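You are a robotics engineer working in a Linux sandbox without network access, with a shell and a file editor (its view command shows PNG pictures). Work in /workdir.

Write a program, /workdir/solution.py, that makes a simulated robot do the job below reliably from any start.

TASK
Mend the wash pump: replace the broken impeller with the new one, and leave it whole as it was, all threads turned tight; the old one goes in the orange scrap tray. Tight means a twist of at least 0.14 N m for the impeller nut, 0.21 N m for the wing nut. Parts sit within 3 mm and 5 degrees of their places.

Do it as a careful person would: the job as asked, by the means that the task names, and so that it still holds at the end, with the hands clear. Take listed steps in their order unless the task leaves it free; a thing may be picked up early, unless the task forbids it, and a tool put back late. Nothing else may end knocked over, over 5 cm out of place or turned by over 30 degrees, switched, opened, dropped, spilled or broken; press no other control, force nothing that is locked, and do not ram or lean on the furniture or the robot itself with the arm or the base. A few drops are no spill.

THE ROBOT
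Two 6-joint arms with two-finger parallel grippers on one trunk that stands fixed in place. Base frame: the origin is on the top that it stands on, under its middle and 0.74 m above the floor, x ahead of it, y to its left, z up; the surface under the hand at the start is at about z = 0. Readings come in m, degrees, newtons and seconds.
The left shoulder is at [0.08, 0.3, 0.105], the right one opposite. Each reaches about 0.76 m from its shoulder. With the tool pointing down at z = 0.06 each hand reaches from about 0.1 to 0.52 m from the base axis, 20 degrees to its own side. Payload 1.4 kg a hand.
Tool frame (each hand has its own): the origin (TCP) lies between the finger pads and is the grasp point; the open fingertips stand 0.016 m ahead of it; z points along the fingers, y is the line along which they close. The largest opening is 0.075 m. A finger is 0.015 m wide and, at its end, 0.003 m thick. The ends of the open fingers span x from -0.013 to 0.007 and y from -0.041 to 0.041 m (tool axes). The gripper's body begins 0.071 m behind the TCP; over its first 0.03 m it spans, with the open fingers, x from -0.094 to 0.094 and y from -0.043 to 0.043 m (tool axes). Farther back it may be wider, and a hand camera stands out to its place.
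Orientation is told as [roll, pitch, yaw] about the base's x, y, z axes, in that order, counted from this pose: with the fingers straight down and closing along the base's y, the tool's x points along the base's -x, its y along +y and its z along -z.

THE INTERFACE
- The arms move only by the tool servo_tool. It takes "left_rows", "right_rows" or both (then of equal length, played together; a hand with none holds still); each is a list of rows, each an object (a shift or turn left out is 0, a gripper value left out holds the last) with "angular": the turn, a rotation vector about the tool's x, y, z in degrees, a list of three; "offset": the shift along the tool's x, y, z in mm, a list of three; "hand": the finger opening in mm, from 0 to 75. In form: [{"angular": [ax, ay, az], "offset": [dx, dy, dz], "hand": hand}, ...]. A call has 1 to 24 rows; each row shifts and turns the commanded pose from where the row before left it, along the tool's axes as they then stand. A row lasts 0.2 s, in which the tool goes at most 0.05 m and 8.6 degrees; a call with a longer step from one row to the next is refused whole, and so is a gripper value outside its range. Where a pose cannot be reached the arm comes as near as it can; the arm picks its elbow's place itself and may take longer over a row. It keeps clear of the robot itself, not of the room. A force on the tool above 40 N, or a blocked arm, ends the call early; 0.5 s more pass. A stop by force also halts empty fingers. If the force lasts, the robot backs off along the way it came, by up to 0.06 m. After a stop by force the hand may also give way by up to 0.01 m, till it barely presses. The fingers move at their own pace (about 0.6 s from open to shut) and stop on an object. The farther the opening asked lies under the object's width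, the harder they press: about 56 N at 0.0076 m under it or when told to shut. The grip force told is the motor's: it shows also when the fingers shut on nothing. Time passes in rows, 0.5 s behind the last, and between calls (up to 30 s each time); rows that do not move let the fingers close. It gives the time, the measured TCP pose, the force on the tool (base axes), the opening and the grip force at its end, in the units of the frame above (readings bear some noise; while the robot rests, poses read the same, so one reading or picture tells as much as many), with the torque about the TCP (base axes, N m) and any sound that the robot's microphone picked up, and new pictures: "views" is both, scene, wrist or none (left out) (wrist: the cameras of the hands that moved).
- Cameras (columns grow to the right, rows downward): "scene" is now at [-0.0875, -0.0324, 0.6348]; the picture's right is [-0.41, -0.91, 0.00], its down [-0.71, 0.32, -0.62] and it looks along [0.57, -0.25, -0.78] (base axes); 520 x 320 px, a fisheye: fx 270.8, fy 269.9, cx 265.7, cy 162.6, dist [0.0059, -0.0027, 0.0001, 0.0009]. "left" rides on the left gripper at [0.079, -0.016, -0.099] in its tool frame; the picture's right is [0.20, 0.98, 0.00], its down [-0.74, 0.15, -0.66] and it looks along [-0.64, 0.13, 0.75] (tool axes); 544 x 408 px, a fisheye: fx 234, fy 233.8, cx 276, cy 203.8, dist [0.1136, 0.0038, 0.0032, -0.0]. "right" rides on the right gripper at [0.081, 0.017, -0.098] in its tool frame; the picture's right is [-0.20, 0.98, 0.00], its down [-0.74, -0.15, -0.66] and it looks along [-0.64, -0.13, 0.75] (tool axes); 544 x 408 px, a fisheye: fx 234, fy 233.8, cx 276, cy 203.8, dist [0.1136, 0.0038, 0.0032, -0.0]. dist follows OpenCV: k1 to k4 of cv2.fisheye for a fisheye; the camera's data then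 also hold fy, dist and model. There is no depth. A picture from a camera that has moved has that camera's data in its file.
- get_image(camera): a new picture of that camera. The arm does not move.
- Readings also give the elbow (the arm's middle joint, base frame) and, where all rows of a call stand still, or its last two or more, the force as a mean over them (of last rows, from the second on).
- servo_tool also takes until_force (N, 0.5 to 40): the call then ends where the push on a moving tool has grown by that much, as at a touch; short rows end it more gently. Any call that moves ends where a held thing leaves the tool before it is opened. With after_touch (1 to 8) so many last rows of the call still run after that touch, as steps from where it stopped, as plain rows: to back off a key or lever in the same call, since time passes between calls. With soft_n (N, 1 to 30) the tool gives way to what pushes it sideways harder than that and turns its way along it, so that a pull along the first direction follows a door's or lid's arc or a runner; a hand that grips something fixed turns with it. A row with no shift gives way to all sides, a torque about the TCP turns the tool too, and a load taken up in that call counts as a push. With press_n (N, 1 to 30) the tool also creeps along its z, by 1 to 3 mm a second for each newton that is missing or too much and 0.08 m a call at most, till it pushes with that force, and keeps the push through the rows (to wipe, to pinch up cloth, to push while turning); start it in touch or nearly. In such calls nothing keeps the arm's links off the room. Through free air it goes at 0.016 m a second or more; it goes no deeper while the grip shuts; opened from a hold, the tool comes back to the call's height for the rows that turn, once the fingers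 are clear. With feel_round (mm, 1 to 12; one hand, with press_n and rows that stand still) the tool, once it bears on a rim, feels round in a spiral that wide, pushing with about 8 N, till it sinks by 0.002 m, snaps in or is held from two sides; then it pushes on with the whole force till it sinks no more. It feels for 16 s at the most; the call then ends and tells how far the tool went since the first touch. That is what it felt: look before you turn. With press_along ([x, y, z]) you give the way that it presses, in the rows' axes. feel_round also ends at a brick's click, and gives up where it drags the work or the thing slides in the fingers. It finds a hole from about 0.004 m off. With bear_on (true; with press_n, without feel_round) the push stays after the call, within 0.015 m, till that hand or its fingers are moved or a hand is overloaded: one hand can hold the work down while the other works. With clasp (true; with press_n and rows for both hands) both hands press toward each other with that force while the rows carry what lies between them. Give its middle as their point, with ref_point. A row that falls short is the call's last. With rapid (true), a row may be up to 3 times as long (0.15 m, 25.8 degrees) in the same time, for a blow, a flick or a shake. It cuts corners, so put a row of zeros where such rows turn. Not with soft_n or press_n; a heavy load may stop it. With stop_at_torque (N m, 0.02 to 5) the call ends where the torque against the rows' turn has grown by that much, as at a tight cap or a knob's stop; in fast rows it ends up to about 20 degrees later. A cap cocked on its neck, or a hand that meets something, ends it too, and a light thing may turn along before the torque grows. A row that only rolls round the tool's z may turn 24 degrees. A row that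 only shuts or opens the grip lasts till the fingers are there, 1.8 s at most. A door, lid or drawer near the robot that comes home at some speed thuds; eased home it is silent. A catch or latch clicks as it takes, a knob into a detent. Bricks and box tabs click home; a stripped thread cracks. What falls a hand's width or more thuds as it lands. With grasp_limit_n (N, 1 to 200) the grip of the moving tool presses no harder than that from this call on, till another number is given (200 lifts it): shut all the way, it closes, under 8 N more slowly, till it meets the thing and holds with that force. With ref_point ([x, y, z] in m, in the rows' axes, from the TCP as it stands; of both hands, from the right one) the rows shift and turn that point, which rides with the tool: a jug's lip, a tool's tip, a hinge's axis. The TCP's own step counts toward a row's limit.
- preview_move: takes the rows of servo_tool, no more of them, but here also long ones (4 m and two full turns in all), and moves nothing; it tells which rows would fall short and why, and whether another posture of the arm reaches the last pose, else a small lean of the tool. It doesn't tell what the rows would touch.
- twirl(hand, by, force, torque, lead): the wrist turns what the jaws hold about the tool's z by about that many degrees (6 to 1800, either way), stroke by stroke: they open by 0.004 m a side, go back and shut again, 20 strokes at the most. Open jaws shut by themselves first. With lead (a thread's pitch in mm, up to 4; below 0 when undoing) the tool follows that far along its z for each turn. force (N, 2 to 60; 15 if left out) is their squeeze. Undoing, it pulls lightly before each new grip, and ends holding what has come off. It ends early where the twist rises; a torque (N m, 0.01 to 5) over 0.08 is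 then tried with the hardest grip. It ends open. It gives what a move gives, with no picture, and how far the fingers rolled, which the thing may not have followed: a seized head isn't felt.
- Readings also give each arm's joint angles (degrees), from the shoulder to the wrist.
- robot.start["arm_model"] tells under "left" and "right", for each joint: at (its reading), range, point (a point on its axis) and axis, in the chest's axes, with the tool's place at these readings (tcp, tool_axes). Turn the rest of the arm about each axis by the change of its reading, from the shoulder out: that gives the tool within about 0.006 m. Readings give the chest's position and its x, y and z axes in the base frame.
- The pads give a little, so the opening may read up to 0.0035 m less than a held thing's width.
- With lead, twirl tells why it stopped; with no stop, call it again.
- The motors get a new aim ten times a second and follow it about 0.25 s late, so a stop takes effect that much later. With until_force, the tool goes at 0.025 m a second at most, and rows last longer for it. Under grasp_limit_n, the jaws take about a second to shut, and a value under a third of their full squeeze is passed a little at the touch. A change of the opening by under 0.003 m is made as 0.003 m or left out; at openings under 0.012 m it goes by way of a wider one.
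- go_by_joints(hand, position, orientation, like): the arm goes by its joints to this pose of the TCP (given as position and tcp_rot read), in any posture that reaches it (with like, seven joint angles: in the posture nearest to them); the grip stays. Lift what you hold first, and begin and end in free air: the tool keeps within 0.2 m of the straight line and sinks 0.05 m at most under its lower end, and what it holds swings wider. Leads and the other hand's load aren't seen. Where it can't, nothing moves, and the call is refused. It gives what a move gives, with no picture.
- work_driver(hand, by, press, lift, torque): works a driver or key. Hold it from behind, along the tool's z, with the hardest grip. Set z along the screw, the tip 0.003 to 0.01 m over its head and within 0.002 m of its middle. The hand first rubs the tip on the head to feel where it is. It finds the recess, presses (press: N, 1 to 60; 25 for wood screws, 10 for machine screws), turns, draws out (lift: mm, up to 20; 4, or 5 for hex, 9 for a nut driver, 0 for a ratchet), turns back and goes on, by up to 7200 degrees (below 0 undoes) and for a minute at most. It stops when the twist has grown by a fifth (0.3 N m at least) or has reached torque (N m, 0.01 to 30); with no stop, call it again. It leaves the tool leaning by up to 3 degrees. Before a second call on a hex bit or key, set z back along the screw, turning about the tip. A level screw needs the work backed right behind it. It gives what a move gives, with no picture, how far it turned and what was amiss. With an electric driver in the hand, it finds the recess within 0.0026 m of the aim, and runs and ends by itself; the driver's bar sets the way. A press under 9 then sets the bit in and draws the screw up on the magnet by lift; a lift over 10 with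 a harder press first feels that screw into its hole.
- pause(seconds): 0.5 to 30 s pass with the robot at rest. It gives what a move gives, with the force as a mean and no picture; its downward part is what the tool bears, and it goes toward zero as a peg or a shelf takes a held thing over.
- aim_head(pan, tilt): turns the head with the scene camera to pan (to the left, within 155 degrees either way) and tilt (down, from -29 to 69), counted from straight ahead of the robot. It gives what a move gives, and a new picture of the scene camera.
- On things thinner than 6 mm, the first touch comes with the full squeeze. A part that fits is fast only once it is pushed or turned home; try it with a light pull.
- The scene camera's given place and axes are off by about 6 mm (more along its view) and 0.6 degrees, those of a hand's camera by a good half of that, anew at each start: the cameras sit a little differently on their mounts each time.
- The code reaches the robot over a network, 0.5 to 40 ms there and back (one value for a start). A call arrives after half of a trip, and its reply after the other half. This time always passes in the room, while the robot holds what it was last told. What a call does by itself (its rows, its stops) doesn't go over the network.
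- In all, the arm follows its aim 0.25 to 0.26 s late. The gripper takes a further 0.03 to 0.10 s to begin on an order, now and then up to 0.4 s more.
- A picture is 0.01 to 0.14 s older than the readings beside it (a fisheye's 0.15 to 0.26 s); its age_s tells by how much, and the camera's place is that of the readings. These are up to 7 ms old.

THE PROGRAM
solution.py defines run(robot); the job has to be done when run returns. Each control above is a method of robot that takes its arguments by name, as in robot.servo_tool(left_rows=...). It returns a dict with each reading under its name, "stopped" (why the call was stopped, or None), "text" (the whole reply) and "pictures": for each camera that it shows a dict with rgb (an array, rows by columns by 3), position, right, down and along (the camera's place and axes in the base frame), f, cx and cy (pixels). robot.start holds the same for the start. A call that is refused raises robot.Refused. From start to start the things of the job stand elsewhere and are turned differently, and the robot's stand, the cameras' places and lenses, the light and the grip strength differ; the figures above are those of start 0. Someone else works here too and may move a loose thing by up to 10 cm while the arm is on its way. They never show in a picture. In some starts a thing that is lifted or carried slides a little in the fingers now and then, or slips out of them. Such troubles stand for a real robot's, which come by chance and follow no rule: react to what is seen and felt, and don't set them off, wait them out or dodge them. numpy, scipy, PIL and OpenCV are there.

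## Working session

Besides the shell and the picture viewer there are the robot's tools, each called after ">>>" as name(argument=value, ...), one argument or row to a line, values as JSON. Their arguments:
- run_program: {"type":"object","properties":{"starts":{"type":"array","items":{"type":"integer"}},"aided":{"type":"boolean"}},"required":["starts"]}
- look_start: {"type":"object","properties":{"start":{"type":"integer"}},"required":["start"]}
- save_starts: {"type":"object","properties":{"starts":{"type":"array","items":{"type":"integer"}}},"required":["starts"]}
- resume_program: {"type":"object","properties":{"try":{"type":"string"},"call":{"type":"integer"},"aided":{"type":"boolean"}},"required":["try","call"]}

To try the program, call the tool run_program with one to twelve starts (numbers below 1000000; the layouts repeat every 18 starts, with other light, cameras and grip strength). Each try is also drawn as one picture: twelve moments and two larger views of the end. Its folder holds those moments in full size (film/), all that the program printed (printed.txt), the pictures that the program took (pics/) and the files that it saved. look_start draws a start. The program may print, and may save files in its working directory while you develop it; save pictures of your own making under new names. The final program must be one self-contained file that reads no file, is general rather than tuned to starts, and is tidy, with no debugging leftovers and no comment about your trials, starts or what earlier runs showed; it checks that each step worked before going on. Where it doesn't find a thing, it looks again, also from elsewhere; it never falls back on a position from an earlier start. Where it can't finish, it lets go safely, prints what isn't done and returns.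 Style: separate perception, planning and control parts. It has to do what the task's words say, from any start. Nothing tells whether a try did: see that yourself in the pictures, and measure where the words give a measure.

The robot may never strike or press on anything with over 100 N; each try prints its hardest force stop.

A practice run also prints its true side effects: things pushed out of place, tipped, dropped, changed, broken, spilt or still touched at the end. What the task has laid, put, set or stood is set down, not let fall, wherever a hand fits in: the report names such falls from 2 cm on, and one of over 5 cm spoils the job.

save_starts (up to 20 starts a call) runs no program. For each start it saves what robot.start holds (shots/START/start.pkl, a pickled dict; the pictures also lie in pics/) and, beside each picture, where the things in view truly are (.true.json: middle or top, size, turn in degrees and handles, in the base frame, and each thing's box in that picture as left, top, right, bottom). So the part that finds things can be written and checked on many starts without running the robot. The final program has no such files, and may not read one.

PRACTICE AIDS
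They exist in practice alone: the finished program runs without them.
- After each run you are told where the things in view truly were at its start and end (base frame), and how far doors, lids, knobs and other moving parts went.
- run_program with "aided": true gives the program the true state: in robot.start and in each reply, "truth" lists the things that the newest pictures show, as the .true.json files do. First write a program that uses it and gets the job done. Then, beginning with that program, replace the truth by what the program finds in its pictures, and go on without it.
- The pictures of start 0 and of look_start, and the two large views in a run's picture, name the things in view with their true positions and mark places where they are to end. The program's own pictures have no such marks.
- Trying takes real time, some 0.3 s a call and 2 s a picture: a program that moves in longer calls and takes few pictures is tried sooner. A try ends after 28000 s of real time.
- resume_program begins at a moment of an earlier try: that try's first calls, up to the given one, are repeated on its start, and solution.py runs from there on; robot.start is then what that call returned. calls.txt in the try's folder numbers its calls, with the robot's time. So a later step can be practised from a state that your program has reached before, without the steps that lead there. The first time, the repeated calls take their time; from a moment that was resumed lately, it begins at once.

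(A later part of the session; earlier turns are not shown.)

```bash
cd /workdir; cat src/f_world.py
```

```text
# ======================================================================================
# Perception: the things of the job, how they are followed and how they are found
# ======================================================================================

NEAR_LIMIT, FAR_LIMIT = 80, 490      # the work is done between these distances ahead of the robot


def spots_near(centre, reach, level=BOARD):
    offsets = 45.0 * np.arange(-int(reach / 45), int(reach / 45) + 1)
    return [(centre[0] + x, centre[1] + y, level) for x in offsets for y in offsets
            if np.hypot(x, y) <= reach + 20 and NEAR_LIMIT < centre[0] + x < FAR_LIMIT]


class Thing(Frame):
    """A thing stands in the base frame, or rides on the pump or in a hand."""

    def __init__(self, belief, kind, seat=None):
        super().__init__(belief)
        self.kind, self.seat = kind, seat
        self.lost = True
        self.astray = False       # of a loose nut: whether it has fallen over, or its usual hold has no room
        self.landmark = False     # whether its edges count in fitting what it rides on
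        self.unwound = 0.0        # of a nut on the pump: the turns from its seat
        self.askew = False        # of a nut on the pump: whether it has to come off again
        self.torque = 0.0         # of a nut on the pump: the torque that was read in tightening it

    @property
    def held(self):
        return isinstance(self.parent, ToolFrame)

    @property
    def mishap(self):
        """The covariance of a slide in the fingers, or of a small push."""
        if self.held:
            return self.in_fingers((2.5, 0.3, 2.5, 1.5, 6, 3))
        if self.kind is MOTOR:
            return spread((4, 4, 0.3, 0.2, 0.2, 2))
        return spread((5, 5, 2, 2, 2, 6))

    def take(self, tool):
        """The fingers have shut on it, which has set it square and midway between them."""
        T = inverse(tool.place) @ self.place
        if not self.astray:
            T = turned(T, (-np.degrees(np.arcsin(T[1, 2])), 0, 0), carry(T, self.kind.tips * UP))
            T = shifted(T, (0, -carry(T, self.kind.tips * UP)[1], 0))
        self.put(tool, T, np.zeros(6))
        self.belief.loosen(self.slot, self.in_fingers((0.7, 0.2, 0.7, 0.8, 1.5, 5 if self.kind is WING_NUT else 1)))
        self.landmark = self.askew = False

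    def in_fingers(self, sigmas):
        """The covariance of errors along and about the axes of the tool that holds it."""
        return spread(sigmas, inverse(self.T) @ pose((0, 0, 10)))

    def lose(self, place):
        """All that is known is that it was last about there."""
        self.put(None, place, np.ones(6))
        self.lost = True

    def stand(self):
        """The hand has let it go on something level."""
        self.hand_over(None, (0.5, 0.5, 0.5, 0, 0, 2))
        self.displace(inverse(self.T) @ upright(*self.position, yaw_of(self.T)))
        self.belief.remap(self.slot, np.diag([1.0, 1, 1, 0, 0, 1]))
        self.loosen((0, 0, 0, 0.5, 0.5, 0))


class World:
    SURE = 0.44           # the support from which a fit is believed where the thing was expected, or lies by itself
    SURER = 0.5           # the same for a large thing that was searched for
    SUREST = 0.57         # and for a small one among other edges
    LIKE_TURNS = (0, 122, -122)      # the pump looks much the same after these

    def __init__(self):
        self.belief = Belief()
        self.pump, self.tray = Thing(self.belief, MOTOR), Thing(self.belief, TRAY)
        self.housing = Thing(self.belief, HOUSING, pose(PLATE * UP))
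        self.ring = Thing(self.belief, GUIDE_RING, pose(PLATE * UP))
        self.cap = Thing(self.belief, CAP, pose(CAP_SEAT * UP))
        self.old = Thing(self.belief, OLD_IMPELLER, pose(IMPELLER_SEAT * UP))
        self.new = Thing(self.belief, NEW_IMPELLER, pose(IMPELLER_SEAT * UP))
        self.nuts = [Thing(self.belief, WING_NUT, pose(stud + WING_SEAT * UP)) for stud in STUDS]
        fitted = [self.housing, self.ring, self.cap, self.old] + self.nuts
        self.things = [self.pump, self.tray, self.new] + fitted
        for part in fitted:
            part.put(self.pump, part.seat, (0.1, 0.1, 0.1, 0.1, 0.1, 0.1))
            part.lost, part.landmark = False, part.kind is not WING_NUT
        self.cells = np.array([(x, y, BOARD) for x in range(NEAR_LIMIT, FAR_LIMIT, 5) for y in range(-640, 641, 5)])
        self.bare = np.zeros(len(self.cells), bool)

    def others(self, thing=None):
        """The things, apart from one and what rides on it, whose places are known."""
        return [other for other in self.things if other is not thing and not other.lost
                and not (other.parent is self.pump and (thing is self.pump or self.pump.lost))]

    def off_seat(self, part):
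        """A part's pose in the frame of its seat."""
        return inverse(self.pump.place @ part.seat) @ part.place

    def sits_right(self, part):
        off = self.off_seat(part)
        return part.parent is self.pump and np.linalg.norm(off[:3, 3]) < 2.5 and tilt_of(off) < 3.5

    def is_scrapped(self):
        """Whether the old impeller lies in the tray."""
        offset = carry(inverse(self.tray.place), self.old.position)
        return self.old.parent is None and np.abs(offset[:2]).max() < 32 and offset[2] < TRAY_FLOOR + 8

    def looks(self, thing):
        shape = Shape().add(thing.kind.shape)
        for rider in self.things:
            if rider.parent is thing and not rider.lost:
                shape.add(rider.kind.shape, rider.T, rider.landmark)
        return shape

    def screen(self, view, thing=None):
        """All that may hide a thing, in the camera's frame."""
        screen, back = Shape().add(view.screen), inverse(view.camera.place)
        for other in self.others(thing):
            screen.add(other.kind.shape, back @ other.place, False)
        return screen

    def colour_share(self, view, kind, T, screen):
        """How much of a thing has its colour; a half if too little of it shows."""
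        radius, height = kind.face
        points = carry(T, [radius * direction(angle) + height * UP for angle in range(0, 360, 15)])
        points = points[view.shows(points, screen)]
        if len(points) < 5:
            return 0.5
        warmth, greenness = view.tints(points)
        glaring = (view.colours(view.project(points))[:, 0] > 248) & (kind is CAP)
        return np.mean((kind.warmth[0] < warmth) & (warmth < kind.warmth[1]) & (greenness < kind.greenest) | glaring)

    @staticmethod
    def is_reversed(view, kind, T, screen):
        """Whether the impeller nut, which is open only at its foot, stands on the other end than a pose has it."""
        eye, is_on_end = inverse(T)[:3, 3] - kind.height / 2 * UP, abs((view.camera.place @ T)[2, 2]) > 0.8
        end = kind.height * UP if eye[2] > 0 else np.zeros(3)
        rings = carry(T, [[end + radius * direction(angle) for angle in range(0, 360, 45)] for radius in (1, 2.5, 7)])
        if not (kind is CAP and is_on_end and abs(eye[2]) > 0.45 * np.linalg.norm(eye)
                and view.shows(rings, screen).all()):
            return False
        brightness = view.colours(view.project(rings)).sum(-1)
        return (np.percentile(brightness[:2], 25) < 0.55 * np.median(brightness[2])) == (eye[2] > 0)

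    def see_fingers(self, view, tool, opening):
        """Corrects the place of a hand's camera by the fingers; tells whether they were found."""
        T, covariance = self.belief.expect(tool, view.camera)
        fit = Fitter(view, finger_edges(opening, inverse(T)[:3, 3]), Shape(), T, covariance).best(5)
        if fit.support > self.SURE:
            self.belief.absorb(tool, view.camera, fit)
        return fit.support > self.SURE

    def see(self, view, thing):
        """Corrects the belief by a picture; tells whether the thing is about where it was expected."""
        shape, screen = self.looks(thing), self.screen(view, thing)
        T, covariance = self.belief.expect(thing, view.camera)
        fit = Fitter(view, shape, screen, T, covariance).best()
        upset = Fitter(view, shape, screen, T, covariance + thing.mishap).best()
        moved = upset.support > max(fit.support + 0.1, self.SURE)
        fit = upset if moved else fit
        if fit.support < self.SURE or self.colour_share(view, thing.kind, fit.T, screen) < 0.5:
            return False
        if thing.parent is None and self.is_reversed(view, thing.kind, fit.T, screen):
            return False
        if moved:
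            self.belief.loosen(thing.slot, thing.mishap)
        self.belief.absorb(thing, view.camera, fit)
        return True

    def turn_scores(self, view, thing):
        """How well the picture agrees with each turn of a thing about its axis, in steps of five degrees."""
        T, covariance = self.belief.expect(thing, view.camera)
        return Fitter(view, thing.kind.shape, self.screen(view, thing), T, covariance).turn_scores(T, thing.kind.period)

    def like_turn_supports(self, view):
        """How well the picture agrees with each of the turns in which the pump looks much the same."""
        T, covariance = self.belief.expect(self.pump, view.camera)
        shape, screen = self.looks(self.pump), self.screen(view, self.pump)
        guesses = [T @ upright(0, 0, 0, yaw) for yaw in self.LIKE_TURNS]
        return np.array([Fitter(view, shape, screen, T, covariance + self.pump.mishap).best().support for T in guesses])

    def search(self, view, thing, *areas):
        """Looks for a thing that rests anywhere in some areas, each a list of spots; tells whether it is there."""
        finders = [Finder(self, view, thing, rest) for rest in (np.eye(4),) + thing.kind.tumbles]
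        finds = [(fit, finder) for finder in finders for spots in areas for fit in finder.finds(spots)]
        if not finds:
            return False
        fit, finder = max(finds, key=lambda find: find[1].merit(find[0]))
        ground, rocking = view.camera.place @ fit.T, {MOTOR: 0.15, TRAY: 1.5}.get(thing.kind, 5)
        if finder.is_on_pump(fit.T):
            thing.put(None, ground, (10, 10, 10, 10, 10, 10))
        else:
            level = upright(*ground[:2, 3], 0 if finder.is_off_board(fit.T) else BOARD, yaw_of(ground))
            thing.put(None, level, (30, 30, 0.3 + rocking / 2, rocking, rocking * (1 + 2 * finder.on_side), 10))
        thing.displace(finder.rest)
        thing.lost, thing.astray = False, tilt_of(finder.rest) > 45
        fitter = Fitter(view, self.looks(thing), finder.screen, *self.belief.expect(thing, view.camera))
        self.belief.absorb(thing, view.camera, fitter.refine(fit.T @ finder.rest))
        return True

    def follow(self, view, thing):
        """Looks where a thing should be, and round there if it has been moved; tells whether it is there."""
        return self.see(view, thing) or self.search(view, thing, spots_near(thing.position, 135))

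    def search_seat(self, view, part):
        """Looks for a lost part on its seat; tells whether it is there."""
        was, height = part.place, np.clip(part.unwound, 0, THREAD)
        part.put(self.pump, raised(part.seat, height), (0.7, 0.7, 1.5, 1, 1, 1))
        part.landmark = part.astray = False
        if part.kind is WING_NUT:
            part.displace(upright(0, 0, 0, 5 * np.argmax(self.turn_scores(view, part))))
        elif part.kind is GUIDE_RING:
            part.displace(upright(0, 0, 0, yaw_of(inverse(part.place) @ was)))
        part.lost = False
        if not (self.see(view, part) and np.hypot(*self.off_seat(part)[:2, 3]) < 3):
            part.lose(was)
        return not part.lost

    def spots_on_pump(self):
        return [spot for level in (PLATE, CAP_SEAT, WING_SEAT)
                for spot in spots_near(self.pump.position, 50, self.pump.position[2] + level)]

    def map_board(self, view, within=None):
        """Notes which cells of the board the picture shows bare."""
        chosen = np.nonzero(np.ones(len(self.cells)) if within is None else within)[0]
        back, screen = inverse(view.camera.place), self.screen(view)
        for angle in (0, 90, 180, 270):
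            chosen = chosen[view.shows(carry(back, self.cells[chosen] + 6 * direction(angle)), screen)]
        if len(chosen):
            warmth, greenness = view.tints(carry(back, self.cells[chosen]))
            self.bare[chosen] = (greenness > GREEN) & (warmth > -0.2)

    def is_bare(self, points, margin):
        """Whether the board is bare under some points and a little way round them."""
        low, high = points.min(0)[:2] - margin, points.max(0)[:2] + margin
        under = ((self.cells[:, :2] >= low) & (self.cells[:, :2] <= high)).all(1)
        return low[0] > NEAR_LIMIT and self.bare[under].mean() > 0.985


class Finder:
    """Searches a picture for a thing that rests in a certain way. Poses are those of the ground under it."""

    def __init__(self, world, view, thing, rest):
        self.world, self.view, self.thing, self.rest = world, view, thing, rest
        self.shape, self.screen = Shape().add(world.looks(thing), rest), world.screen(view, thing)
        self.on_side = abs(rest[2, 2]) < 0.5
        self.period = 360 if self.on_side else thing.kind.period

    def fitter(self, T, sigmas):
        return Fitter(self.view, self.shape, self.screen, T, spread(sigmas))

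    def colour_share(self, T):
        return self.world.colour_share(self.view, self.thing.kind, T @ self.rest, self.screen)

    def is_on_pump(self, T):
        return (self.view.camera.place @ T)[2, 3] > BOARD + PLATE / 2

    def green_round(self, T):
        """The shares of the ground round a thing that are seen to be the board, and seen not to be."""
        around = carry(T, [(self.thing.kind.radius + 10) * direction(angle) for angle in range(0, 360, 15)])
        shown, green = self.view.shows(around, self.screen), self.view.tints(around)[1] > GREEN
        return np.mean(shown & green), np.mean(shown & ~green)

    def is_off_board(self, T):
        return self.thing.kind.radius < 50 and self.green_round(T)[1] > 0.6

    def is_other_part(self, T):
        """Whether what looks like a nut is a piece of some other part."""
        middle = carry(self.view.camera.place @ T @ self.rest, self.thing.kind.height / 2 * UP)
        return any(flat_distance(middle, other.position) < other.kind.width / 2 + 5
                   and -5 < middle[2] - other.position[2] < other.kind.height + 18
                   for other in self.world.others(self.thing) if other.kind.width)

    def is_possible(self, T):
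        """Whether the thing would rest in the work space, in nothing else, and enough in sight to be told."""
        kind = self.thing.kind
        if kind.tight and self.is_on_pump(T) and self.screen.distance([T[:3, 3]])[0] > 10:
            return False
        middle = carry(T @ self.rest, [kind.height / 2 * UP])
        in_sight = self.view.shows(carry(T, self.shape.edges[:, :3]), self.screen).mean()
        return (NEAR_LIMIT < (self.view.camera.place @ T)[0, 3] < FAR_LIMIT and self.screen.distance(middle)[0] > 2
                and (in_sight > 0.85 and not self.is_other_part(T) if kind.tight else in_sight > 0.5))

    def surplus(self, fit):
        """How much more support a fit has than it needs to be believed."""
        if self.thing.kind.radius > 50:
            return fit.support - World.SURER
        by_itself = not self.is_on_pump(fit.T) and self.green_round(fit.T)[0] > 0.7
        return fit.support - (World.SURE if by_itself else World.SUREST)

    def merit(self, fit):
        """Of like fits of a large thing, the one that is turned as the thing was is the likelier."""
        turned_by = wrap(yaw_of(self.view.camera.place @ fit.T) - yaw_of(self.thing.place))
        return self.surplus(fit) + 0.04 * (self.thing.kind.period == 360 and abs(turned_by) < 50)

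    def leads(self, spots):
        """Poses near the spots where the picture has edges like the thing's, the likeliest first."""
        thing, back = self.thing, inverse(self.view.camera.place)
        guesses = [back @ upright(*spot, 0 if self.period else yaw_of(thing.place)) for spot in spots]
        if thing.kind is TRAY:
            guesses = [T @ upright(0, 0, 0, yaw) for T in guesses if self.colour_share(T) > 0.5
                       for yaw in range(0, 90, 10)]
        elif self.on_side:
            guesses = [T @ upright(0, 0, 0, yaw) for T in guesses for yaw in range(0, 360, 15)]
        leads = [lead for T in guesses for lead in self.fitter(T, (9, 9, 0.5, 0.3, 0.3, 0.3)).starts(2)]
        taken = [carry(back, other.position) for other in self.world.others(thing) if other.kind.radius < 50]
        for _, T in sorted(leads, key=lambda lead: -lead[0]):
            if all(np.linalg.norm(T[:3, 3] - other) > 8 for other in taken):
                taken.append(T[:3, 3])
                if self.colour_share(T) > 0.55 and self.is_possible(T):
                    yield T

    def fit(self, T):
        """The best fit near a lead, with the thing turned in any way on the ground."""
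        sigmas = (5, 5, 8, 12, 12, 6) if self.is_on_pump(T) else (5, 5, 5, 4, 4 + 8 * self.on_side, 6)
        fitter = self.fitter(T, sigmas)
        fit = fitter.refine(T, (5, 4, 3, 2, 1.5, 1.5))
        if not self.period:
            return fit
        scores = fitter.turn_scores(fit.T, self.period)
        peaks = np.where((scores >= np.roll(scores, 1)) & (scores >= np.roll(scores, -1)), scores, 0)
        guesses = [fit.T @ upright(0, 0, 0, yaw) for yaw in np.r_[5 * np.argsort(-peaks)[:3], 180]]
        return max([fit] + [self.fitter(guess, sigmas).refine(guess) for guess in guesses], key=self.merit)

    def finds(self, spots):
        """The fits near the spots that can be believed."""
        fits = [self.fit(T) for T in islice(self.leads(spots), 5 if self.thing.kind.radius > 50 else 8)]
        return [fit for fit in fits if self.surplus(fit) > 0 and fit.count > 0.3 * len(self.shape.edges)
                and self.colour_share(fit.T) > 0.75 and self.is_possible(fit.T)
                and not World.is_reversed(self.view, self.thing.kind, fit.T @ self.rest, self.screen)]
```

```bash
cd /workdir; cat src/g_planning.py src/i_lookout.py
```

```text
# ======================================================================================
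# Planning: how parts are held, where they are put, and ways that keep the gripper clear
# ======================================================================================

FINGERTIP = np.array([(7.0, 0, 16), (-13, 0, 16)])
PIN_TOPS = [stud + STUD_TOP * UP for stud in STUDS] + [SHAFT_TOP * UP]
MOST_LEAN = 38.0      # with its fingertips on the board, the gripper's body still clears it at this lean


def down(position, yaw):
    """The tool pointing straight down, with its camera looking towards `yaw`."""
    return pose(position, turn((0, 0, yaw)) @ TOOL_DOWN)


def tool_yaw(T):
    return heading(T[:3, 1]) - 90


def hold_of(kind, yaw, pitch):
    """The tool's pose in the frame of a part that it holds, pitched about the line of closing."""
    T = down((kind.tips + 16) * UP, yaw)
    T = turned(T, -pitch * T[:3, 1], (kind.tips + 6) * UP)
    return raised(T, kind.tips - carry(T, FINGERTIP)[:, 2].min())


def salvaging_hold(part, yaw, lean):
    """A hold on a nut however it lies, with the fingertips on the ground and leaning about the line of closing."""
    T = turned(down(np.zeros(3), yaw), lean * direction(yaw + 90), np.zeros(3))
    points = carry(part.place, part_points(part.kind))
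    across = points @ T[:3, 1]
    touched = (points[across < across.min() + 0.5].mean(0) + points[across > across.max() - 0.5].mean(0)) / 2
    towards_lower_corner = np.array([-8 * T[2, 0], 0, 0])
    T = shifted(T, touched - carry(T, FINGERTIP.mean(0) + towards_lower_corner))
    drop = carry(T, FINGERTIP)[:, 2].min() - points[:, 2].min() + 1
    return inverse(part.place) @ shifted(T, -drop * T[:3, 2] / T[2, 2])


def righting_lean(hold):
    """The lean of the tool that brings a part that is held so nearest to upright, if it makes much of a difference."""
    leaning = [pose(axes=turn((0, lean, 0)) @ TOOL_DOWN) for lean in np.linspace(-MOST_LEAN, MOST_LEAN, 11)]
    return min(leaning, key=lambda T: tilt_of(T @ inverse(hold)) + 20 * abs(T[0, 2]))


def righting_pose(part):
    """The tool's pose over a spot on the ground, for standing up the part in it."""
    T = righting_lean(inverse(part.T))
    points = carry(T @ part.T, part_points(part.kind))
    return shifted(T, -np.r_[points[:, :2].mean(0), min(points[:, 2].min(), carry(T, FINGERTIP)[:, 2].min())])


def within_reach(tool, T, slack=3.0, most=55.0):
    """T with the fingers leaning away from the arm's base as far as the wrist needs it, or None."""
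    axis, fingertips, lean = direction(tool.chain.bearing(T[:3, 3]) - 90), carry(T, (0, 0, 10)), 0.0
    while lean <= most:
        candidate = turned(T, lean * axis, fingertips)
        slacks = tool.slacks(candidate)
        lack = slack - slacks[:5].min()
        if lack <= 0:
            return candidate if slacks[5] > 0 else None
        lean += min(0.2 + lack / 2, 4)
    return None


def skin(corners, spacing):
    """Points all over the convex hull of some corners."""
    points = []
    for triangle in corners[ConvexHull(corners).simplices]:
        count = int(np.linalg.norm(triangle - np.roll(triangle, 1, 0), axis=1).max() / spacing) + 1
        shares = np.array([(a, b, count - a - b) for a in range(count + 1) for b in range(count + 1 - a)])
        points.append(shares @ triangle / count)
    points = np.vstack([corners] + points)
    return points[np.unique(np.round(points / (0.7 * spacing)), axis=0, return_index=True)[1]]


@lru_cache(maxsize=None)
def gripper_points(opening, camera_side):
    spacings = (5, 9, 5, 9, 16, 18, 16)
    return np.vstack([skin(*pair) for pair in zip(gripper_pieces(opening, camera_side), spacings)])


@lru_cache(maxsize=None)
def gripper_bulk(camera_side):
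    """The gripper without its fingers."""
    shape = Shape()
    for piece in gripper_pieces(0, camera_side)[4:]:
        shape.block(piece)
    return shape


@lru_cache(maxsize=None)
def part_points(kind):
    rims = [carry(solid.frame, [solid.radius * direction(angle) + z * UP
                                for angle in range(0, 360, 20) for z in (solid.low, solid.high)])
            for solid in kind.shape.solids if isinstance(solid, Tube)]
    return np.vstack(rims + [kind.shape.edges[:, :3]])


def clearance(points, T, obstacles):
    return obstacles.distance(carry(T, points)).min()


class Planner:
    PITCHES = (0, 2, 4, 6, 8, 11, 14, 18, 22, 26, 30)
    LEANS = (-34, -26, -18, -10, 0, 10, 18, 26, 34)
    MARGIN = 14.0
    PUMP_BERTH = 185.0    # from the pump's axis to a parked part, so that the gripper's body clears the pump

    def __init__(self, world, tools):
        self.world, self.tools = world, tools
        profile = (FAR_LIMIT, 0), (FAR_LIMIT + 110, 270), (900, 270), (900, 0)
        beyond = [(x, y, z) for x, z in profile for y in (-900, 900)]
        self.room = Shape().block(beyond).tube(50, -50, 100).tube(38, 0, 700, frame=pose(axes=turn((0, -10, 0))))
        for tool in tools:
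            self.room.tube(62, -50, 150, frame=pose(tool.chain.foot))

    def obstacles(self, without=None):
        shape = Shape().add(self.room)
        for thing in self.world.others(without):
            if not thing.held:
                shape.add(thing.kind.shape, thing.place, False)
        return shape

    def nearest_tools(self, point):
        return sorted(self.tools, key=lambda tool: flat_distance(tool.chain.foot, point))

    def route(self, tool, start, goal, points, room_at_ends=MARGIN):
        """Joint angles that lead up, across and down with the points clear of everything, or None."""
        first, last, obstacles = tool.angles_for(start, tool.angles), tool.angles_for(goal), self.obstacles()
        ends = [(T[:3, 3], min(clearance(points, T, obstacles) - 2, room_at_ends)) for T in (start, goal)]

        def is_clear(a, b):
            for share in np.linspace(0, 1, int(np.abs(b - a).max() / 3) + 3)[1:]:
                T = tool.place_at(a + (b - a) * share)
                needed = min([self.MARGIN] + [room + 0.25 * flat_distance(end, T[:3, 3]) for end, room in ends])
                if clearance(points, T, obstacles) < needed:
                    return False
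            return True

        def above(T, height):
            lifts = np.linspace(0, height - T[2, 3], int(np.ceil((height - T[2, 3] - 5) / 54)) + 1)[1:]
            poses = [within_reach(tool, raised(T, lift)) for lift in lifts]
            return [None if each is None else tool.angles_for(each) for each in poses]

        if flat_distance(start[:3, 3], goal[:3, 3]) < 30 and is_clear(first, last):
            return [last]
        lowest = max(start[2, 3], goal[2, 3], BOARD + 45 + start[2, 3] - carry(start, points)[:, 2].min())
        for height in lowest + np.arange(0, 200, 25):
            waypoints = above(start, height) + above(goal, height)[::-1] + [last]
            if all(angles is not None for angles in waypoints) and all(map(is_clear, [first] + waypoints, waypoints)):
                return waypoints
        return None

    @staticmethod
    def can_reach(tool, part, T):
        """Plans made before a part is in the hand keep more to spare, since the hold comes out a little off."""
        return (tool.slacks(T) > ([0.3] * 5 + [2] if part.held else [1.3] * 5 + [8])).all()

    def room_from_pins(self, tool, T):
        """The pump's pins are thin enough to pass between the gripper's points, so they get a test of their own."""
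        return clearance(PIN_TOPS, inverse(T) @ self.world.pump.place, gripper_bulk(tool.camera_side)) - 3

    def awkwardness(self, tool, part, T, lift, obstacles):
        """The cost of taking or leaving a part with the tool at T; infinite where that cannot be done."""
        if not (self.can_reach(tool, part, raised(T, lift)) and self.can_reach(tool, part, T)):
            return np.inf
        points = gripper_points(int(part.kind.gape), tool.camera_side)
        room = min(clearance(points[points[:, 2] < 8], T, obstacles), self.room_from_pins(tool, T))
        twist = abs(wrap(tool_yaw(T) - tool.chain.bearing(T[:3, 3])))
        return twist / 30 + max(0, 16 - room) + 40 * abs(T[2, 1]) if room > (0.5 if part.held else 2) else np.inf

    def handiest(self, tool, part, hold, places, lift):
        """The best of some places for a part that is held so, or None."""
        obstacles = self.obstacles(part)
        options = [(self.awkwardness(tool, part, place @ hold, lift, obstacles), place) for place in places]
        cost, place = min(options, key=lambda option: option[0])
        return place if cost < np.inf else None

    def turned_ways(self, tool, hold, place):
        """A place turned about its axis so that the tool faces in various ways."""
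        ahead = tool.chain.bearing(place[:3, 3]) - tool_yaw(place @ hold)
        return [place @ upright(0, 0, 0, ahead + twist) for twist in range(-90, 91, 30)]

    def on_pump(self, tool, part, hold):
        """The part's place on the pump, if the tool can bring it there."""
        seat, lift = self.world.pump.place @ part.seat, part.kind.entry + 4
        if part.kind.tight:
            ways = self.turned_ways(tool, hold, seat)
            slack = min(tool.slacks(raised(way @ hold, lift)).min() for way in ways[2:5])
            return ways[-1] if slack > (-0.5 if part.held else 0.5) else None
        keeps_its_turn = part.kind in (HOUSING, GUIDE_RING)
        return self.handiest(tool, part, hold, [seat] if keeps_its_turn else self.turned_ways(tool, hold, seat), lift)

    def spinning_hold(self, tool, nut):
        """The most upright hold with which a tool can turn a nut on the pump, or None."""
        holds = (hold_of(nut.kind, 0, pitch) for pitch in self.PITCHES)
        return next((hold for hold in holds if self.on_pump(tool, nut, hold) is not None), None)

    def in_tray(self, tool, part, hold):
        floor = upright(*self.world.tray.position + TRAY_FLOOR * UP)
        return self.handiest(tool, part, hold, self.turned_ways(tool, hold, floor), 10)

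    def on_board(self, tool, part, hold):
        """A free place on the board; a part that is in the hand already can make do with less."""
        places = (self.free_place(tool, part, hold, ease) for ease in ((0, 1) if part.held else (0,)))
        return next((place for place in places if place is not None), None)

    def free_place(self, tool, part, hold, ease):
        """Large parts stay near the pump, nuts go to the far edge; but one that is astray needs room all round."""
        world, kind = self.world, part.kind
        spots = world.cells[world.bare & (world.cells[:, :2] % 15 == 5).all(1)]
        away = np.hypot(*(spots - world.pump.position)[:, :2].T)
        reach = np.hypot(*(spots - tool.chain.foot)[:, :2].T)
        if part.astray:
            order = np.argsort(np.abs(away - 250) + 2 * np.abs(reach - 250))
        else:
            order = np.argsort(away + 3 * np.maximum(reach - 350, 0) - (2 * spots[:, 0] if kind.tight else 0))
        apart = away > self.PUMP_BERTH - 0.3 * kind.radius - 15 * ease
        order = order[(apart & (reach > 175) & (reach < 470 + 50 * ease))[order]]
        obstacles, tried = self.obstacles(part), []
        for spot in spots[order]:
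            if obstacles.distance([spot + 5 * UP])[0] < min(kind.radius, 50) + 28:
                continue
            if any(flat_distance(spot, other) < 30 for other in tried):
                continue
            ways = [upright(*spot, yaw_of(part.place))] if kind is HOUSING else self.turned_ways(tool, hold, pose(spot))
            if self.has_room(part, ways[0], obstacles, 18 - 10 * ease):
                place = self.handiest(tool, part, hold, ways, 10)
                tried.append(spot)
                if place is not None or len(tried) == 5 + 10 * ease:
                    return place
        return None

    def has_room(self, part, place, obstacles, margin):
        rim = [part.kind.radius * direction(angle) for angle in range(0, 360, 15)]
        points = carry(place, part_points(HOUSING) if part.kind is HOUSING else rim)
        return self.world.is_bare(points, margin) and obstacles.distance(points).min() > margin + 6

    def has_way_up(self, tool, part, T, obstacles):
        points = gripper_points(int(part.kind.gape), tool.camera_side)
        poses = (within_reach(tool, raised(T, lift)) for lift in range(20, 121, 20))
        return all(each is not None and clearance(points, each, obstacles) > 5 for each in poses)

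    def salvaging_grasp(self, nut):
        """A tool and a hold for a nut that is astray, from which it comes down as upright as can be; or None."""
        obstacles, options = self.obstacles(nut), []
        for yaw in yaw_of(nut.place) + np.arange(0, 360, 30):
            for lean in self.LEANS:
                hold = salvaging_hold(nut, yaw, lean)
                tilt = max(tilt_of(righting_lean(hold) @ inverse(hold)), 30)
                options += [(self.awkwardness(tool, nut, nut.place @ hold, 10, obstacles) + tilt + abs(lean) / 4,
                             tool, hold) for tool in self.tools]
        return next(((tool, hold) for cost, tool, hold in sorted(options, key=lambda option: option[0])
                     if cost < np.inf and self.has_way_up(tool, nut, nut.place @ hold, obstacles)), None)

    def grasp(self, part, destination):
        """A tool and a hold with which a part can be taken and brought to its destination, or None."""
        kind, obstacles = part.kind, self.obstacles(part)
        seated = part.parent is self.world.pump
        for pitch in self.PITCHES:
            for tool in self.nearest_tools(part.position):
                ahead = tool.chain.bearing(part.position) - yaw_of(part.place)
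                yaws = (-WING_LAG, 180 - WING_LAG) if kind is WING_NUT else ahead + np.arange(-105, 106, 15)
                holds = [hold_of(kind, yaw, pitch) for yaw in yaws]
                if seated and kind.tight:
                    holds = holds[:1] if self.on_pump(tool, part, holds[0]) is not None else []
                else:
                    lift = kind.entry + 4 if seated else 10
                    costs = [self.awkwardness(tool, part, part.place @ hold, lift, obstacles) for hold in holds]
                    holds = [holds[index] for index in np.argsort(costs) if costs[index] < np.inf]
                for hold in holds[:len(holds) if kind in (HOUSING, GUIDE_RING) and not seated else 1]:
                    if destination(tool, part, hold) is not None:
                        return tool, hold
        return None


# ======================================================================================
# Control: where the cameras are taken to learn about the arms and to find things
# ======================================================================================

class Lookout:
    PUMP_OUTLOOKS = ((20, 190, 0), (10, 175, -80), (20, 165, 0), (10, 175, 80), (40, 185, 30))

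    def __init__(self, robot, world, arms):
        self.world, self.arms, self.head = world, arms, Head(robot, world.belief)
        self.everywhere = spots_near(((NEAR_LIMIT + FAR_LIMIT) / 2, 0), 620)

    def survey(self):
        """Takes the arms out of the head's view, finds the things and maps the bare board."""
        world = self.world
        for hand in self.arms.hands:
            self.arms.retire(hand)
        for pan in (0, -35, 35):
            view = self.head.look(pan)
            for thing in (world.pump, world.tray, world.new):
                if thing.lost:
                    world.search(view, thing, self.everywhere)
            world.map_board(view, ~world.bare)
            if not any(thing.lost for thing in world.things):
                break
        if world.pump.lost:
            self.find(world.pump)

    def calibrate(self):
        """Learns how each hand's camera and joints are off, and how the pump and its wing nuts are turned."""
        world, supports, scores = self.world, 0, 0
        for hand in self.arms.hands:
            self.learn_camera(hand)
            for short, height, twist in self.PUMP_OUTLOOKS:
                self.hover(hand, world.pump.position, height, twist, short)
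                view = self.spot(hand, world.pump)
                supports = supports + world.like_turn_supports(view)
                if supports.max() > supports[0] + 0.02:
                    world.pump.displace(upright(0, 0, 0, world.LIKE_TURNS[np.argmax(supports)]))
                    world.pump.loosen((2, 2, 0, 0, 0, 4))
                    supports, scores = np.roll(supports, -np.argmax(supports)), 0
                    view = self.spot(hand, world.pump)
                scores = scores + np.array([world.turn_scores(view, nut) for nut in world.nuts])
        for nut, row in zip(world.nuts, scores):
            nut.displace(upright(0, 0, 0, 5 * np.argmax(row)))

    def learn_camera(self, hand):
        found = 0
        for bearing in (0, 25, -25):
            place = hand.chain.foot + 240 * direction(bearing) + 180 * UP
            self.arms.travel(hand, down(place, bearing), 45)
            for opening in (45, 15, 75):
                hand.grip(opening)
                found += self.world.see_fingers(hand.look(), hand.tool, hand.opening)
            if found >= 3:
                break
        if not found:
            raise Trouble(f'the {hand.side} camera does not show the fingers')
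        about_fingertips = spread((0.1, 0.1, 0.1, 0.5, 0.5, 0.5), inverse(hand.camera.T))
        self.world.belief.loosen(hand.camera.slot, about_fingertips)

    def hover(self, hand, point, height, twist=0.0, short=0.0):
        """Holds a hand's camera over a point."""
        bearing = hand.chain.bearing(point)
        reach = max(flat_distance(point, hand.chain.foot) - short, 170)
        place = hand.chain.foot + reach * direction(bearing) + height * UP
        self.arms.travel(hand, down(place, bearing + twist), None if hand.load else 75)

    def spot(self, hand, thing):
        """Makes sure of a thing's place with a new picture, and gives that."""
        view = hand.look()
        thing.lost = not self.world.follow(view, thing)
        if thing.lost:
            raise Trouble(f'the {thing.kind.name} is not where it was')
        return view

    def revisit(self, thing):
        """Looks whether a thing that was left on the table is still about there."""
        if not thing.held:
            thing.lost = not any(self.world.follow(view, thing) for view in self.views(thing, thing.position, (0, 45)))

    def is_near_pump(self, thing, point):
        pump = self.world.pump
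        return thing is not pump and not pump.lost and flat_distance(point, pump.position) < 150

    def views(self, thing, point, twists, closer=0):
        """Pictures of a point from a hand's camera, turned in various ways."""
        hands = [self.arms.hand_of(tool) for tool in self.arms.planner.nearest_tools(point)]
        height = (190 if self.is_near_pump(thing, point) or thing.kind.radius > 50 else 130) - closer
        for twist in twists:
            for hand in hands:
                try:
                    self.hover(hand, point, height, twist, 10)
                except Trouble:
                    continue
                yield hand.look()
                break

    def pick_out(self, view, thing, point, reach):
        """Searches a picture for a lost thing near a point, on the pump too; tells whether it is there."""
        world, areas = self.world, [spots_near(point, reach)]
        if self.is_near_pump(thing, point) and world.follow(view, world.pump) and thing.seat is not None:
            if world.search_seat(view, thing):
                return True
            areas.append(world.spots_on_pump())
        return world.search(view, thing, *areas)

    def look_round(self, thing, point, twists=(0, -70, 70)):
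        """Looks for a lost thing near a point, and once more from nearer by; tells whether it is there."""
        point = np.array(point)
        for view in self.views(thing, point, twists):
            if self.pick_out(view, thing, point, 180):
                seen = thing.place
                for other in self.views(thing, seen[:3, 3], (35, -35), 30):
                    thing.lose(seen)
                    if self.pick_out(other, thing, seen[:3, 3], 0) and flat_distance(seen[:3, 3], thing.position) < 20:
                        return True
                thing.lose(seen)
        return False

    def find(self, thing):
        """Looks for a lost thing where it was last, then with the head, then all over the table."""
        if np.any(thing.position) and self.look_round(thing, thing.position):
            return
        if thing.kind.radius > 20:
            for pan in (0, -35, 35):
                for hand in self.arms.hands:
                    self.arms.retire(hand)
                if self.world.search(self.head.look(pan), thing, self.everywhere):
                    thing.lost = True
                    if self.look_round(thing, thing.position):
                        return
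        points = [(x, y, 0) for x in (190, 350) for y in range(-450, 451, 180)]
        for point in sorted(points, key=lambda point: flat_distance(point, thing.position)):
            if self.look_round(thing, point, (0,)):
                return
        raise Trouble(f'the {thing.kind.name} cannot be found')
```

```bash
cd /workdir; cat src/k_mechanic.py src/l_job.py
```

```text
# ======================================================================================
# Control: taking parts, setting them down and fitting them
# ======================================================================================

class Mechanic:
    def __init__(self, world, arms, lookout):
        self.world, self.arms, self.lookout, self.planner = world, arms, lookout, arms.planner

    def choose_grasp(self, part, destination):
        """The best way to take a part: straight to its destination, by way of the board, or anyhow."""
        planner, plan = self.planner, None
        if not part.astray:
            plan = planner.grasp(part, destination) or planner.grasp(part, planner.on_board)
        if plan is None and part.kind.tight and part.parent is None:
            part.astray, plan = True, planner.salvaging_grasp(part)
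        if plan is None:
            part.lost = part.parent is None
            raise Trouble(f'neither hand can take the {part.kind.name} and bring it on')
        return self.arms.hand_of(plan[0]), plan[1]

    def reach_for(self, part, destination, way=1):
        """Brings a hand over a part and makes sure of the part's place; gives the hand and its hold."""
        world = self.world
        seated = part.parent is world.pump
        for _ in range(4):
            (hand, hold), planned = self.choose_grasp(part, destination), part.place
            if seated and part.kind.tight:
                spanner = Spanner(world, hand, part, hold, way)
                hold = inverse(planned) @ spanner.pose_at(spanner.first_twist)
            top = max(part.kind.height + 20, STUD_TOP + 10 - part.seat[2, 3] if seated else 0)
            self.arms.travel(hand, raised(planned @ hold, top - part.kind.tips), part.kind.gape)
            self.lookout.spot(hand, world.pump if seated else part)
            self.square_up(part, planned)
            distance, angle = gap(planned, part.place)
            if distance < 8 and angle < 8:
                return hand, hold
        raise Trouble(f'the {part.kind.name} does not stay in its place')

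    @staticmethod
    def square_up(part, planned):
        """Of the turns in which a part looks the same, keeps the one nearest to the planned one."""
        turned_by = yaw_of(inverse(planned) @ part.place)
        part.displace(upright(0, 0, 0, (wrap(turned_by, part.kind.period) if part.kind.period else 0) - turned_by))

    def close_in(self, hand, part, hold):
        """Lowers the open fingers round a part."""
        mark = self.world.pump if part.parent is self.world.pump else part
        if not hand.move(raised(part.place @ hold, 3), 8, until_force=15):
            raise Trouble(f'the fingers have met something beside the {part.kind.name}')
        self.world.see(hand.look(), mark)
        guard = {'until_force': 8} if part.astray else {}
        hand.move(part.place @ hold, 3, trim=True, **guard)
        hand.settle(**guard)

    def pick(self, part, destination):
        """Takes a part off the pump or the table; gives the hand that holds it."""
        world, kind = self.world, part.kind
        hand, hold = self.reach_for(part, destination)
        self.close_in(hand, part, hold)
        seated = part.parent is world.pump
        lift = kind.entry + 4 if seated else 10
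        if seated and kind.tight:
            part.landmark, lift = False, 0
            Spanner(world, hand, part, hold, 1).undo()
        elif part.astray:
            hand.pinch()
        else:
            hand.grip(kind.width - 4.5)
        if not hand.holds(part):
            part.lost = True
            raise Trouble(f'the fingers have missed the {kind.name}')
        start = hand.aimed
        part.take(hand.tool)
        hand.load = part
        if seated:
            world.pump.loosen((0.3, 0.3, 0, 0, 0, 0.2))
        if lift and not self.draw_up(hand, raised(start, lift)):
            self.let_go(hand, kind.gape)
            part.hand_over(world.pump if seated else None, np.ones(6))
            raise Trouble(f'the {kind.name} is stuck')
        self.arms.rise(hand, 15)
        world.see(hand.look(), part)
        return hand

    @staticmethod
    def draw_up(hand, T):
        """Lifts a held part to a pose without pulling the pump along; tells whether it came."""
        return any(hand.move(T, 4, until_force=8 if hand.load.kind.tight else 15) for _ in range(4))

    def let_go(self, hand, opening):
        hand.load = None
        hand.grip(opening)

    def lower_until_borne(self, hand, at):
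        """Lowers a part in steps until something bears it; gives the height at which that happened."""
        hand.move(at(5), 10)
        free = hand.force[2]
        for height in (1, -2, -4.5, -7, -9.5, -12):
            if not hand.move(at(height), 2, until_force=8) or hand.force[2] - free > 4 and height < 0:
                break
        return (inverse(at(0)) @ hand.place)[:3, 3] @ at(0)[2, :3]

    def set_down(self, hand, part, place, opening):
        def at(height):
            return raised(place @ inverse(part.T), height)

        if self.lower_until_borne(hand, at) > 5:
            raise Trouble(f'something is in the way of the {part.kind.name}')
        self.let_go(hand, opening)
        part.stand()
        self.arms.rise(hand, part.kind.height - part.kind.tips + 22)
        self.lookout.spot(hand, part)

    def park(self, hand, part, place):
        world = self.world
        self.arms.travel(hand, raised(place @ inverse(part.T), 35))
        view = hand.look()
        world.see(view, part)
        world.map_board(view, np.hypot(*(world.cells - place[:3, 3])[:, :2].T) < part.kind.radius + 25)
        if not self.planner.has_room(part, place, self.planner.obstacles(part), 5):
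            raise Trouble(f'the place for the {part.kind.name} is not free')
        self.set_down(hand, part, place, part.kind.gape)

    def put_aside(self, hand, part):
        """Sets a part on the board, so that it can be looked at and taken anew."""
        place = self.planner.on_board(hand.tool, part, inverse(part.T))
        if place is None:
            raise Trouble(f'there is no room for the {part.kind.name}')
        self.park(hand, part, place)

    def stand_up(self, hand, part):
        """Sets a salvaged nut on the board, tipped so far that it should fall on its foot, and finds it again."""
        T = righting_pose(part)
        place = self.planner.on_board(hand.tool, part, T)
        if place is None:
            raise Trouble(f'there is no room to stand the {part.kind.name} up')
        self.arms.travel(hand, raised(place @ T, 25))
        hand.move(raised(place @ T, 3), 5, until_force=8)
        self.let_go(hand, part.kind.gape)
        part.lose(place)
        self.arms.rise(hand, 40)
        self.lookout.find(part)

    def scrap(self, hand, part, place):
        world = self.world
        for _ in range(4):
            self.arms.travel(hand, raised(place @ inverse(part.T), 50))
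            world.see(self.lookout.spot(hand, world.tray), part)
            planned, place = place, self.planner.in_tray(hand.tool, part, inverse(part.T))
            if place is None:
                raise Trouble('the tray is out of reach')
            if flat_distance(planned[:3, 3], place[:3, 3]) < 8:
                self.set_down(hand, part, shifted(planned, place[:3, 3] - planned[:3, 3]), part.kind.width + 12)
                if not world.is_scrapped():
                    raise Trouble(f'the {part.kind.name} is not in the tray')
                return
        raise Trouble('the tray does not stay in its place')

    def slide_on(self, hand, part, place):
        """Lowers a part over its guides as far as it should go, or until it is stuck on them."""
        world, kind = self.world, part.kind
        on_pump, rest = inverse(world.pump.place) @ place, THREAD if kind.tight else 0.0

        def at(height):
            return world.pump.place @ raised(on_pump, height) @ inverse(part.T)

        def take_aim():
            view = hand.look()
            return all([world.see(view, world.pump), world.see(view, part)])

        self.arms.travel(hand, at(max(kind.entry, STUD_TOP - on_pump[2, 3]) + 12))
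        view = self.lookout.spot(hand, world.pump)
        world.see(view, part)
        self.arms.go(hand, at(kind.entry + 8))
        hand.make_up((0, 0, 0.8, 0, 0, 0))
        for _ in range(4):
            take_aim()
            for height in (5, 3.5, 2.2, 1.5, 1.0):
                hand.move(at(kind.entry + height), 2, trim=True)
                if height < 3 and np.hypot(*world.off_seat(part)[:2, 3]) < 0.45:
                    break
            if hand.move(at(kind.entry - 3), 1.5, trim=True, until_force=9):
                hand.move(at(rest - 3), 1.5 if kind.tight else 3, until_force=9 if kind.tight else 12)
            hand.tool.strain()
            world.pump.loosen((0.3, 0.3, 0, 0, 0, 0.2))
            take_aim()
            hand.tool.strain()
            if world.off_seat(part)[2, 3] < rest + (2.5 if kind.tight else 2):
                return
            if not self.draw_up(hand, at(kind.entry + 7)):
                return
        self.put_aside(hand, part)
        raise Trouble(f'the {kind.name} does not go on')

    def fit(self, hand, part, place):
        world, kind = self.world, part.kind
        self.slide_on(hand, part, place)
        hold, off = inverse(part.T), world.off_seat(part)
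        hand.load = None
        if kind.tight:
            part.put(world.pump, part.seat @ upright(0, 0, THREAD, yaw_of(off)), (0.1, 0.1, 0.1, 0.1, 0.1, 3))
            part.unwound = THREAD
            usual = self.planner.spinning_hold(hand.tool, part)
            spanner = Spanner(world, hand, part, hold if usual is None else usual, -1)
            spanner.hold = hold
            spanner.do_up()
        else:
            place = upright(*off[:2, 3], 0, yaw_of(off)) if off[2, 3] < 2 else off
            part.put(world.pump, part.seat @ place, (0.7, 0.7, 0.7, 0.7, 0.7, 0.7))
        self.leave(hand, part)

    def fasten(self, nut):
        """Goes on with a nut that is on its thread already."""
        hand, hold = self.reach_for(nut, self.planner.on_pump, -1)
        self.close_in(hand, nut, hold)
        spanner = Spanner(self.world, hand, nut, hold, -1)
        spanner.take_hold()
        spanner.do_up()
        self.leave(hand, nut)

    def leave(self, hand, part):
        """Lets go of a part on the pump and checks that it sits right."""
        world, kind = self.world, part.kind
        hand.grip(kind.gape)
        self.arms.rise(hand, kind.height - kind.tips + 20)
        view = self.lookout.spot(hand, world.pump)
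        if kind.tight:
            part.loosen((0, 0, 2, 0, 0, 4))
        if not world.see(view, part) and not kind.tight:
            part.lost = True
            raise Trouble(f'the {kind.name} has not stayed on the pump')
        off = world.off_seat(part)
        if not world.sits_right(part):
            part.unwound, part.askew = np.clip(off[2, 3], 0, THREAD), True
            raise Trouble(f'the {kind.name} does not sit right')
        if kind.tight:
            part.put(world.pump, part.seat @ upright(0, 0, 0, yaw_of(off)), (0.1, 0.1, 0.1, 0.1, 0.1, 3))
        part.landmark = kind is HOUSING

    def lay_down(self, hand):
        """The last resort: lowers a part straight down until something bears it, and lets go."""
        part = hand.load
        hand.move(raised(hand.aimed, -part.position[2] - 5), 5, until_force=8)
        self.let_go(hand, part.kind.gape)
        part.stand()

    def back_off(self):
        """After a trouble: lets go of what is not carried, and gets clear of the work."""
        for hand in self.arms.hands:
            if not hand.retired:
                try:
                    if hand.load is None and hand.opening < 70:
                        hand.grip(min(75, max(hand.opening + 16, 42)))
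                    self.arms.rise(hand, min(50, max(0, self.arms.WAITING_HEIGHT - hand.place[2, 3])))
                except Exception as trouble:
                    print(f'Also, {trouble}.')


# ======================================================================================
# The job
# ======================================================================================

class Job:
    ATTEMPTS = 6

    def __init__(self, robot):
        self.world = World()
        self.arms = Arms(robot, self.world)
        self.lookout = Lookout(robot, self.world, self.arms)
        self.mechanic = Mechanic(self.world, self.arms, self.lookout)
        self.done = 0

    def steps(self):
        world = self.world
        steps = [('find the pump', self.lookout.survey), ('learn how the hands are off', self.lookout.calibrate)]
        steps += [(f'take off the {part.kind.name}', partial(self.take_off, part))
                  for part in world.nuts + [world.housing, world.ring, world.cap]]
        steps += [('put the old impeller in the tray', self.scrap)]
        steps += [(f'fit the {part.kind.name}', partial(self.fit, part))
                  for part in [world.new, world.cap, world.ring, world.housing] + world.nuts[::-1]]
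        return steps + [('check the scrap tray', self.check_scrap), ('take the hands away', self.withdraw)]

    def locate(self, *things):
        for thing in (self.world.pump,) + things:
            if thing.lost:
                self.lookout.find(thing)

    def bring(self, part, destination, deliver):
        """Takes a part from wherever it is and delivers it; a hold that will not do is changed on the board."""
        for _ in range(5):
            hand = self.arms.hand_of(part.parent) if part.held else self.mechanic.pick(part, destination)
            if part.astray:
                self.mechanic.stand_up(hand, part)
                continue
            place = destination(hand.tool, part, inverse(part.T))
            if place is not None:
                return deliver(hand, part, place)
            self.mechanic.put_aside(hand, part)
        raise Trouble(f'the {part.kind.name} cannot be brought to its place')

    def take_off(self, part):
        self.locate(part)
        if part.parent is not None or flat_distance(part.position, self.world.pump.position) < 130:
            self.bring(part, self.arms.planner.on_board, self.mechanic.park)

    def scrap(self):
        self.locate(self.world.tray, self.world.old)
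        if not self.world.is_scrapped():
            self.bring(self.world.old, self.arms.planner.in_tray, self.mechanic.scrap)

    def check_scrap(self):
        self.lookout.revisit(self.world.tray)
        self.lookout.revisit(self.world.old)
        self.scrap()

    def fit(self, part):
        self.locate(part)
        if part.kind.tight and part.parent is self.world.pump and not part.askew:
            self.mechanic.fasten(part)
        elif part.kind.tight or not self.world.sits_right(part):
            self.bring(part, self.arms.planner.on_pump, self.mechanic.fit)

    def withdraw(self):
        for hand in self.arms.hands:
            self.arms.retire(hand)

    def attempt(self, name, action):
        """Tries a step until it works; tells whether it did."""
        for _ in range(self.ATTEMPTS):
            try:
                action()
                return True
            except Exception as trouble:      # whatever it is, the hands must not be left in the work
                print(f'Trying to {name}: {trouble}.')
                self.mechanic.back_off()
        return False

    def give_up(self):
        """Sets down what a hand still holds and takes the hands away."""
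        for hand in self.arms.hands:
            if hand.load:
                self.attempt(f'set down the {hand.load.kind.name}', partial(self.take_off, hand.load))
            if hand.load:
                self.attempt(f'let go of the {hand.load.kind.name}', partial(self.mechanic.lay_down, hand))
        self.attempt('take the hands away', self.withdraw)

    def run(self):
        steps = self.steps()
        while self.done < len(steps) and self.attempt(*steps[self.done]):
            self.done += 1
        if self.done == len(steps):
            torques = ', '.join(f'{nut.kind.name} {nut.torque:.2f}' for nut in [self.world.cap] + self.world.nuts)
            print(f'The pump is mended. Tightened to (N m): {torques}.')
        else:
            self.give_up()
            print('Not done: ' + '; '.join(name for name, _ in steps[self.done:]) + '.')


def run(robot):
    Job(robot).run()
```

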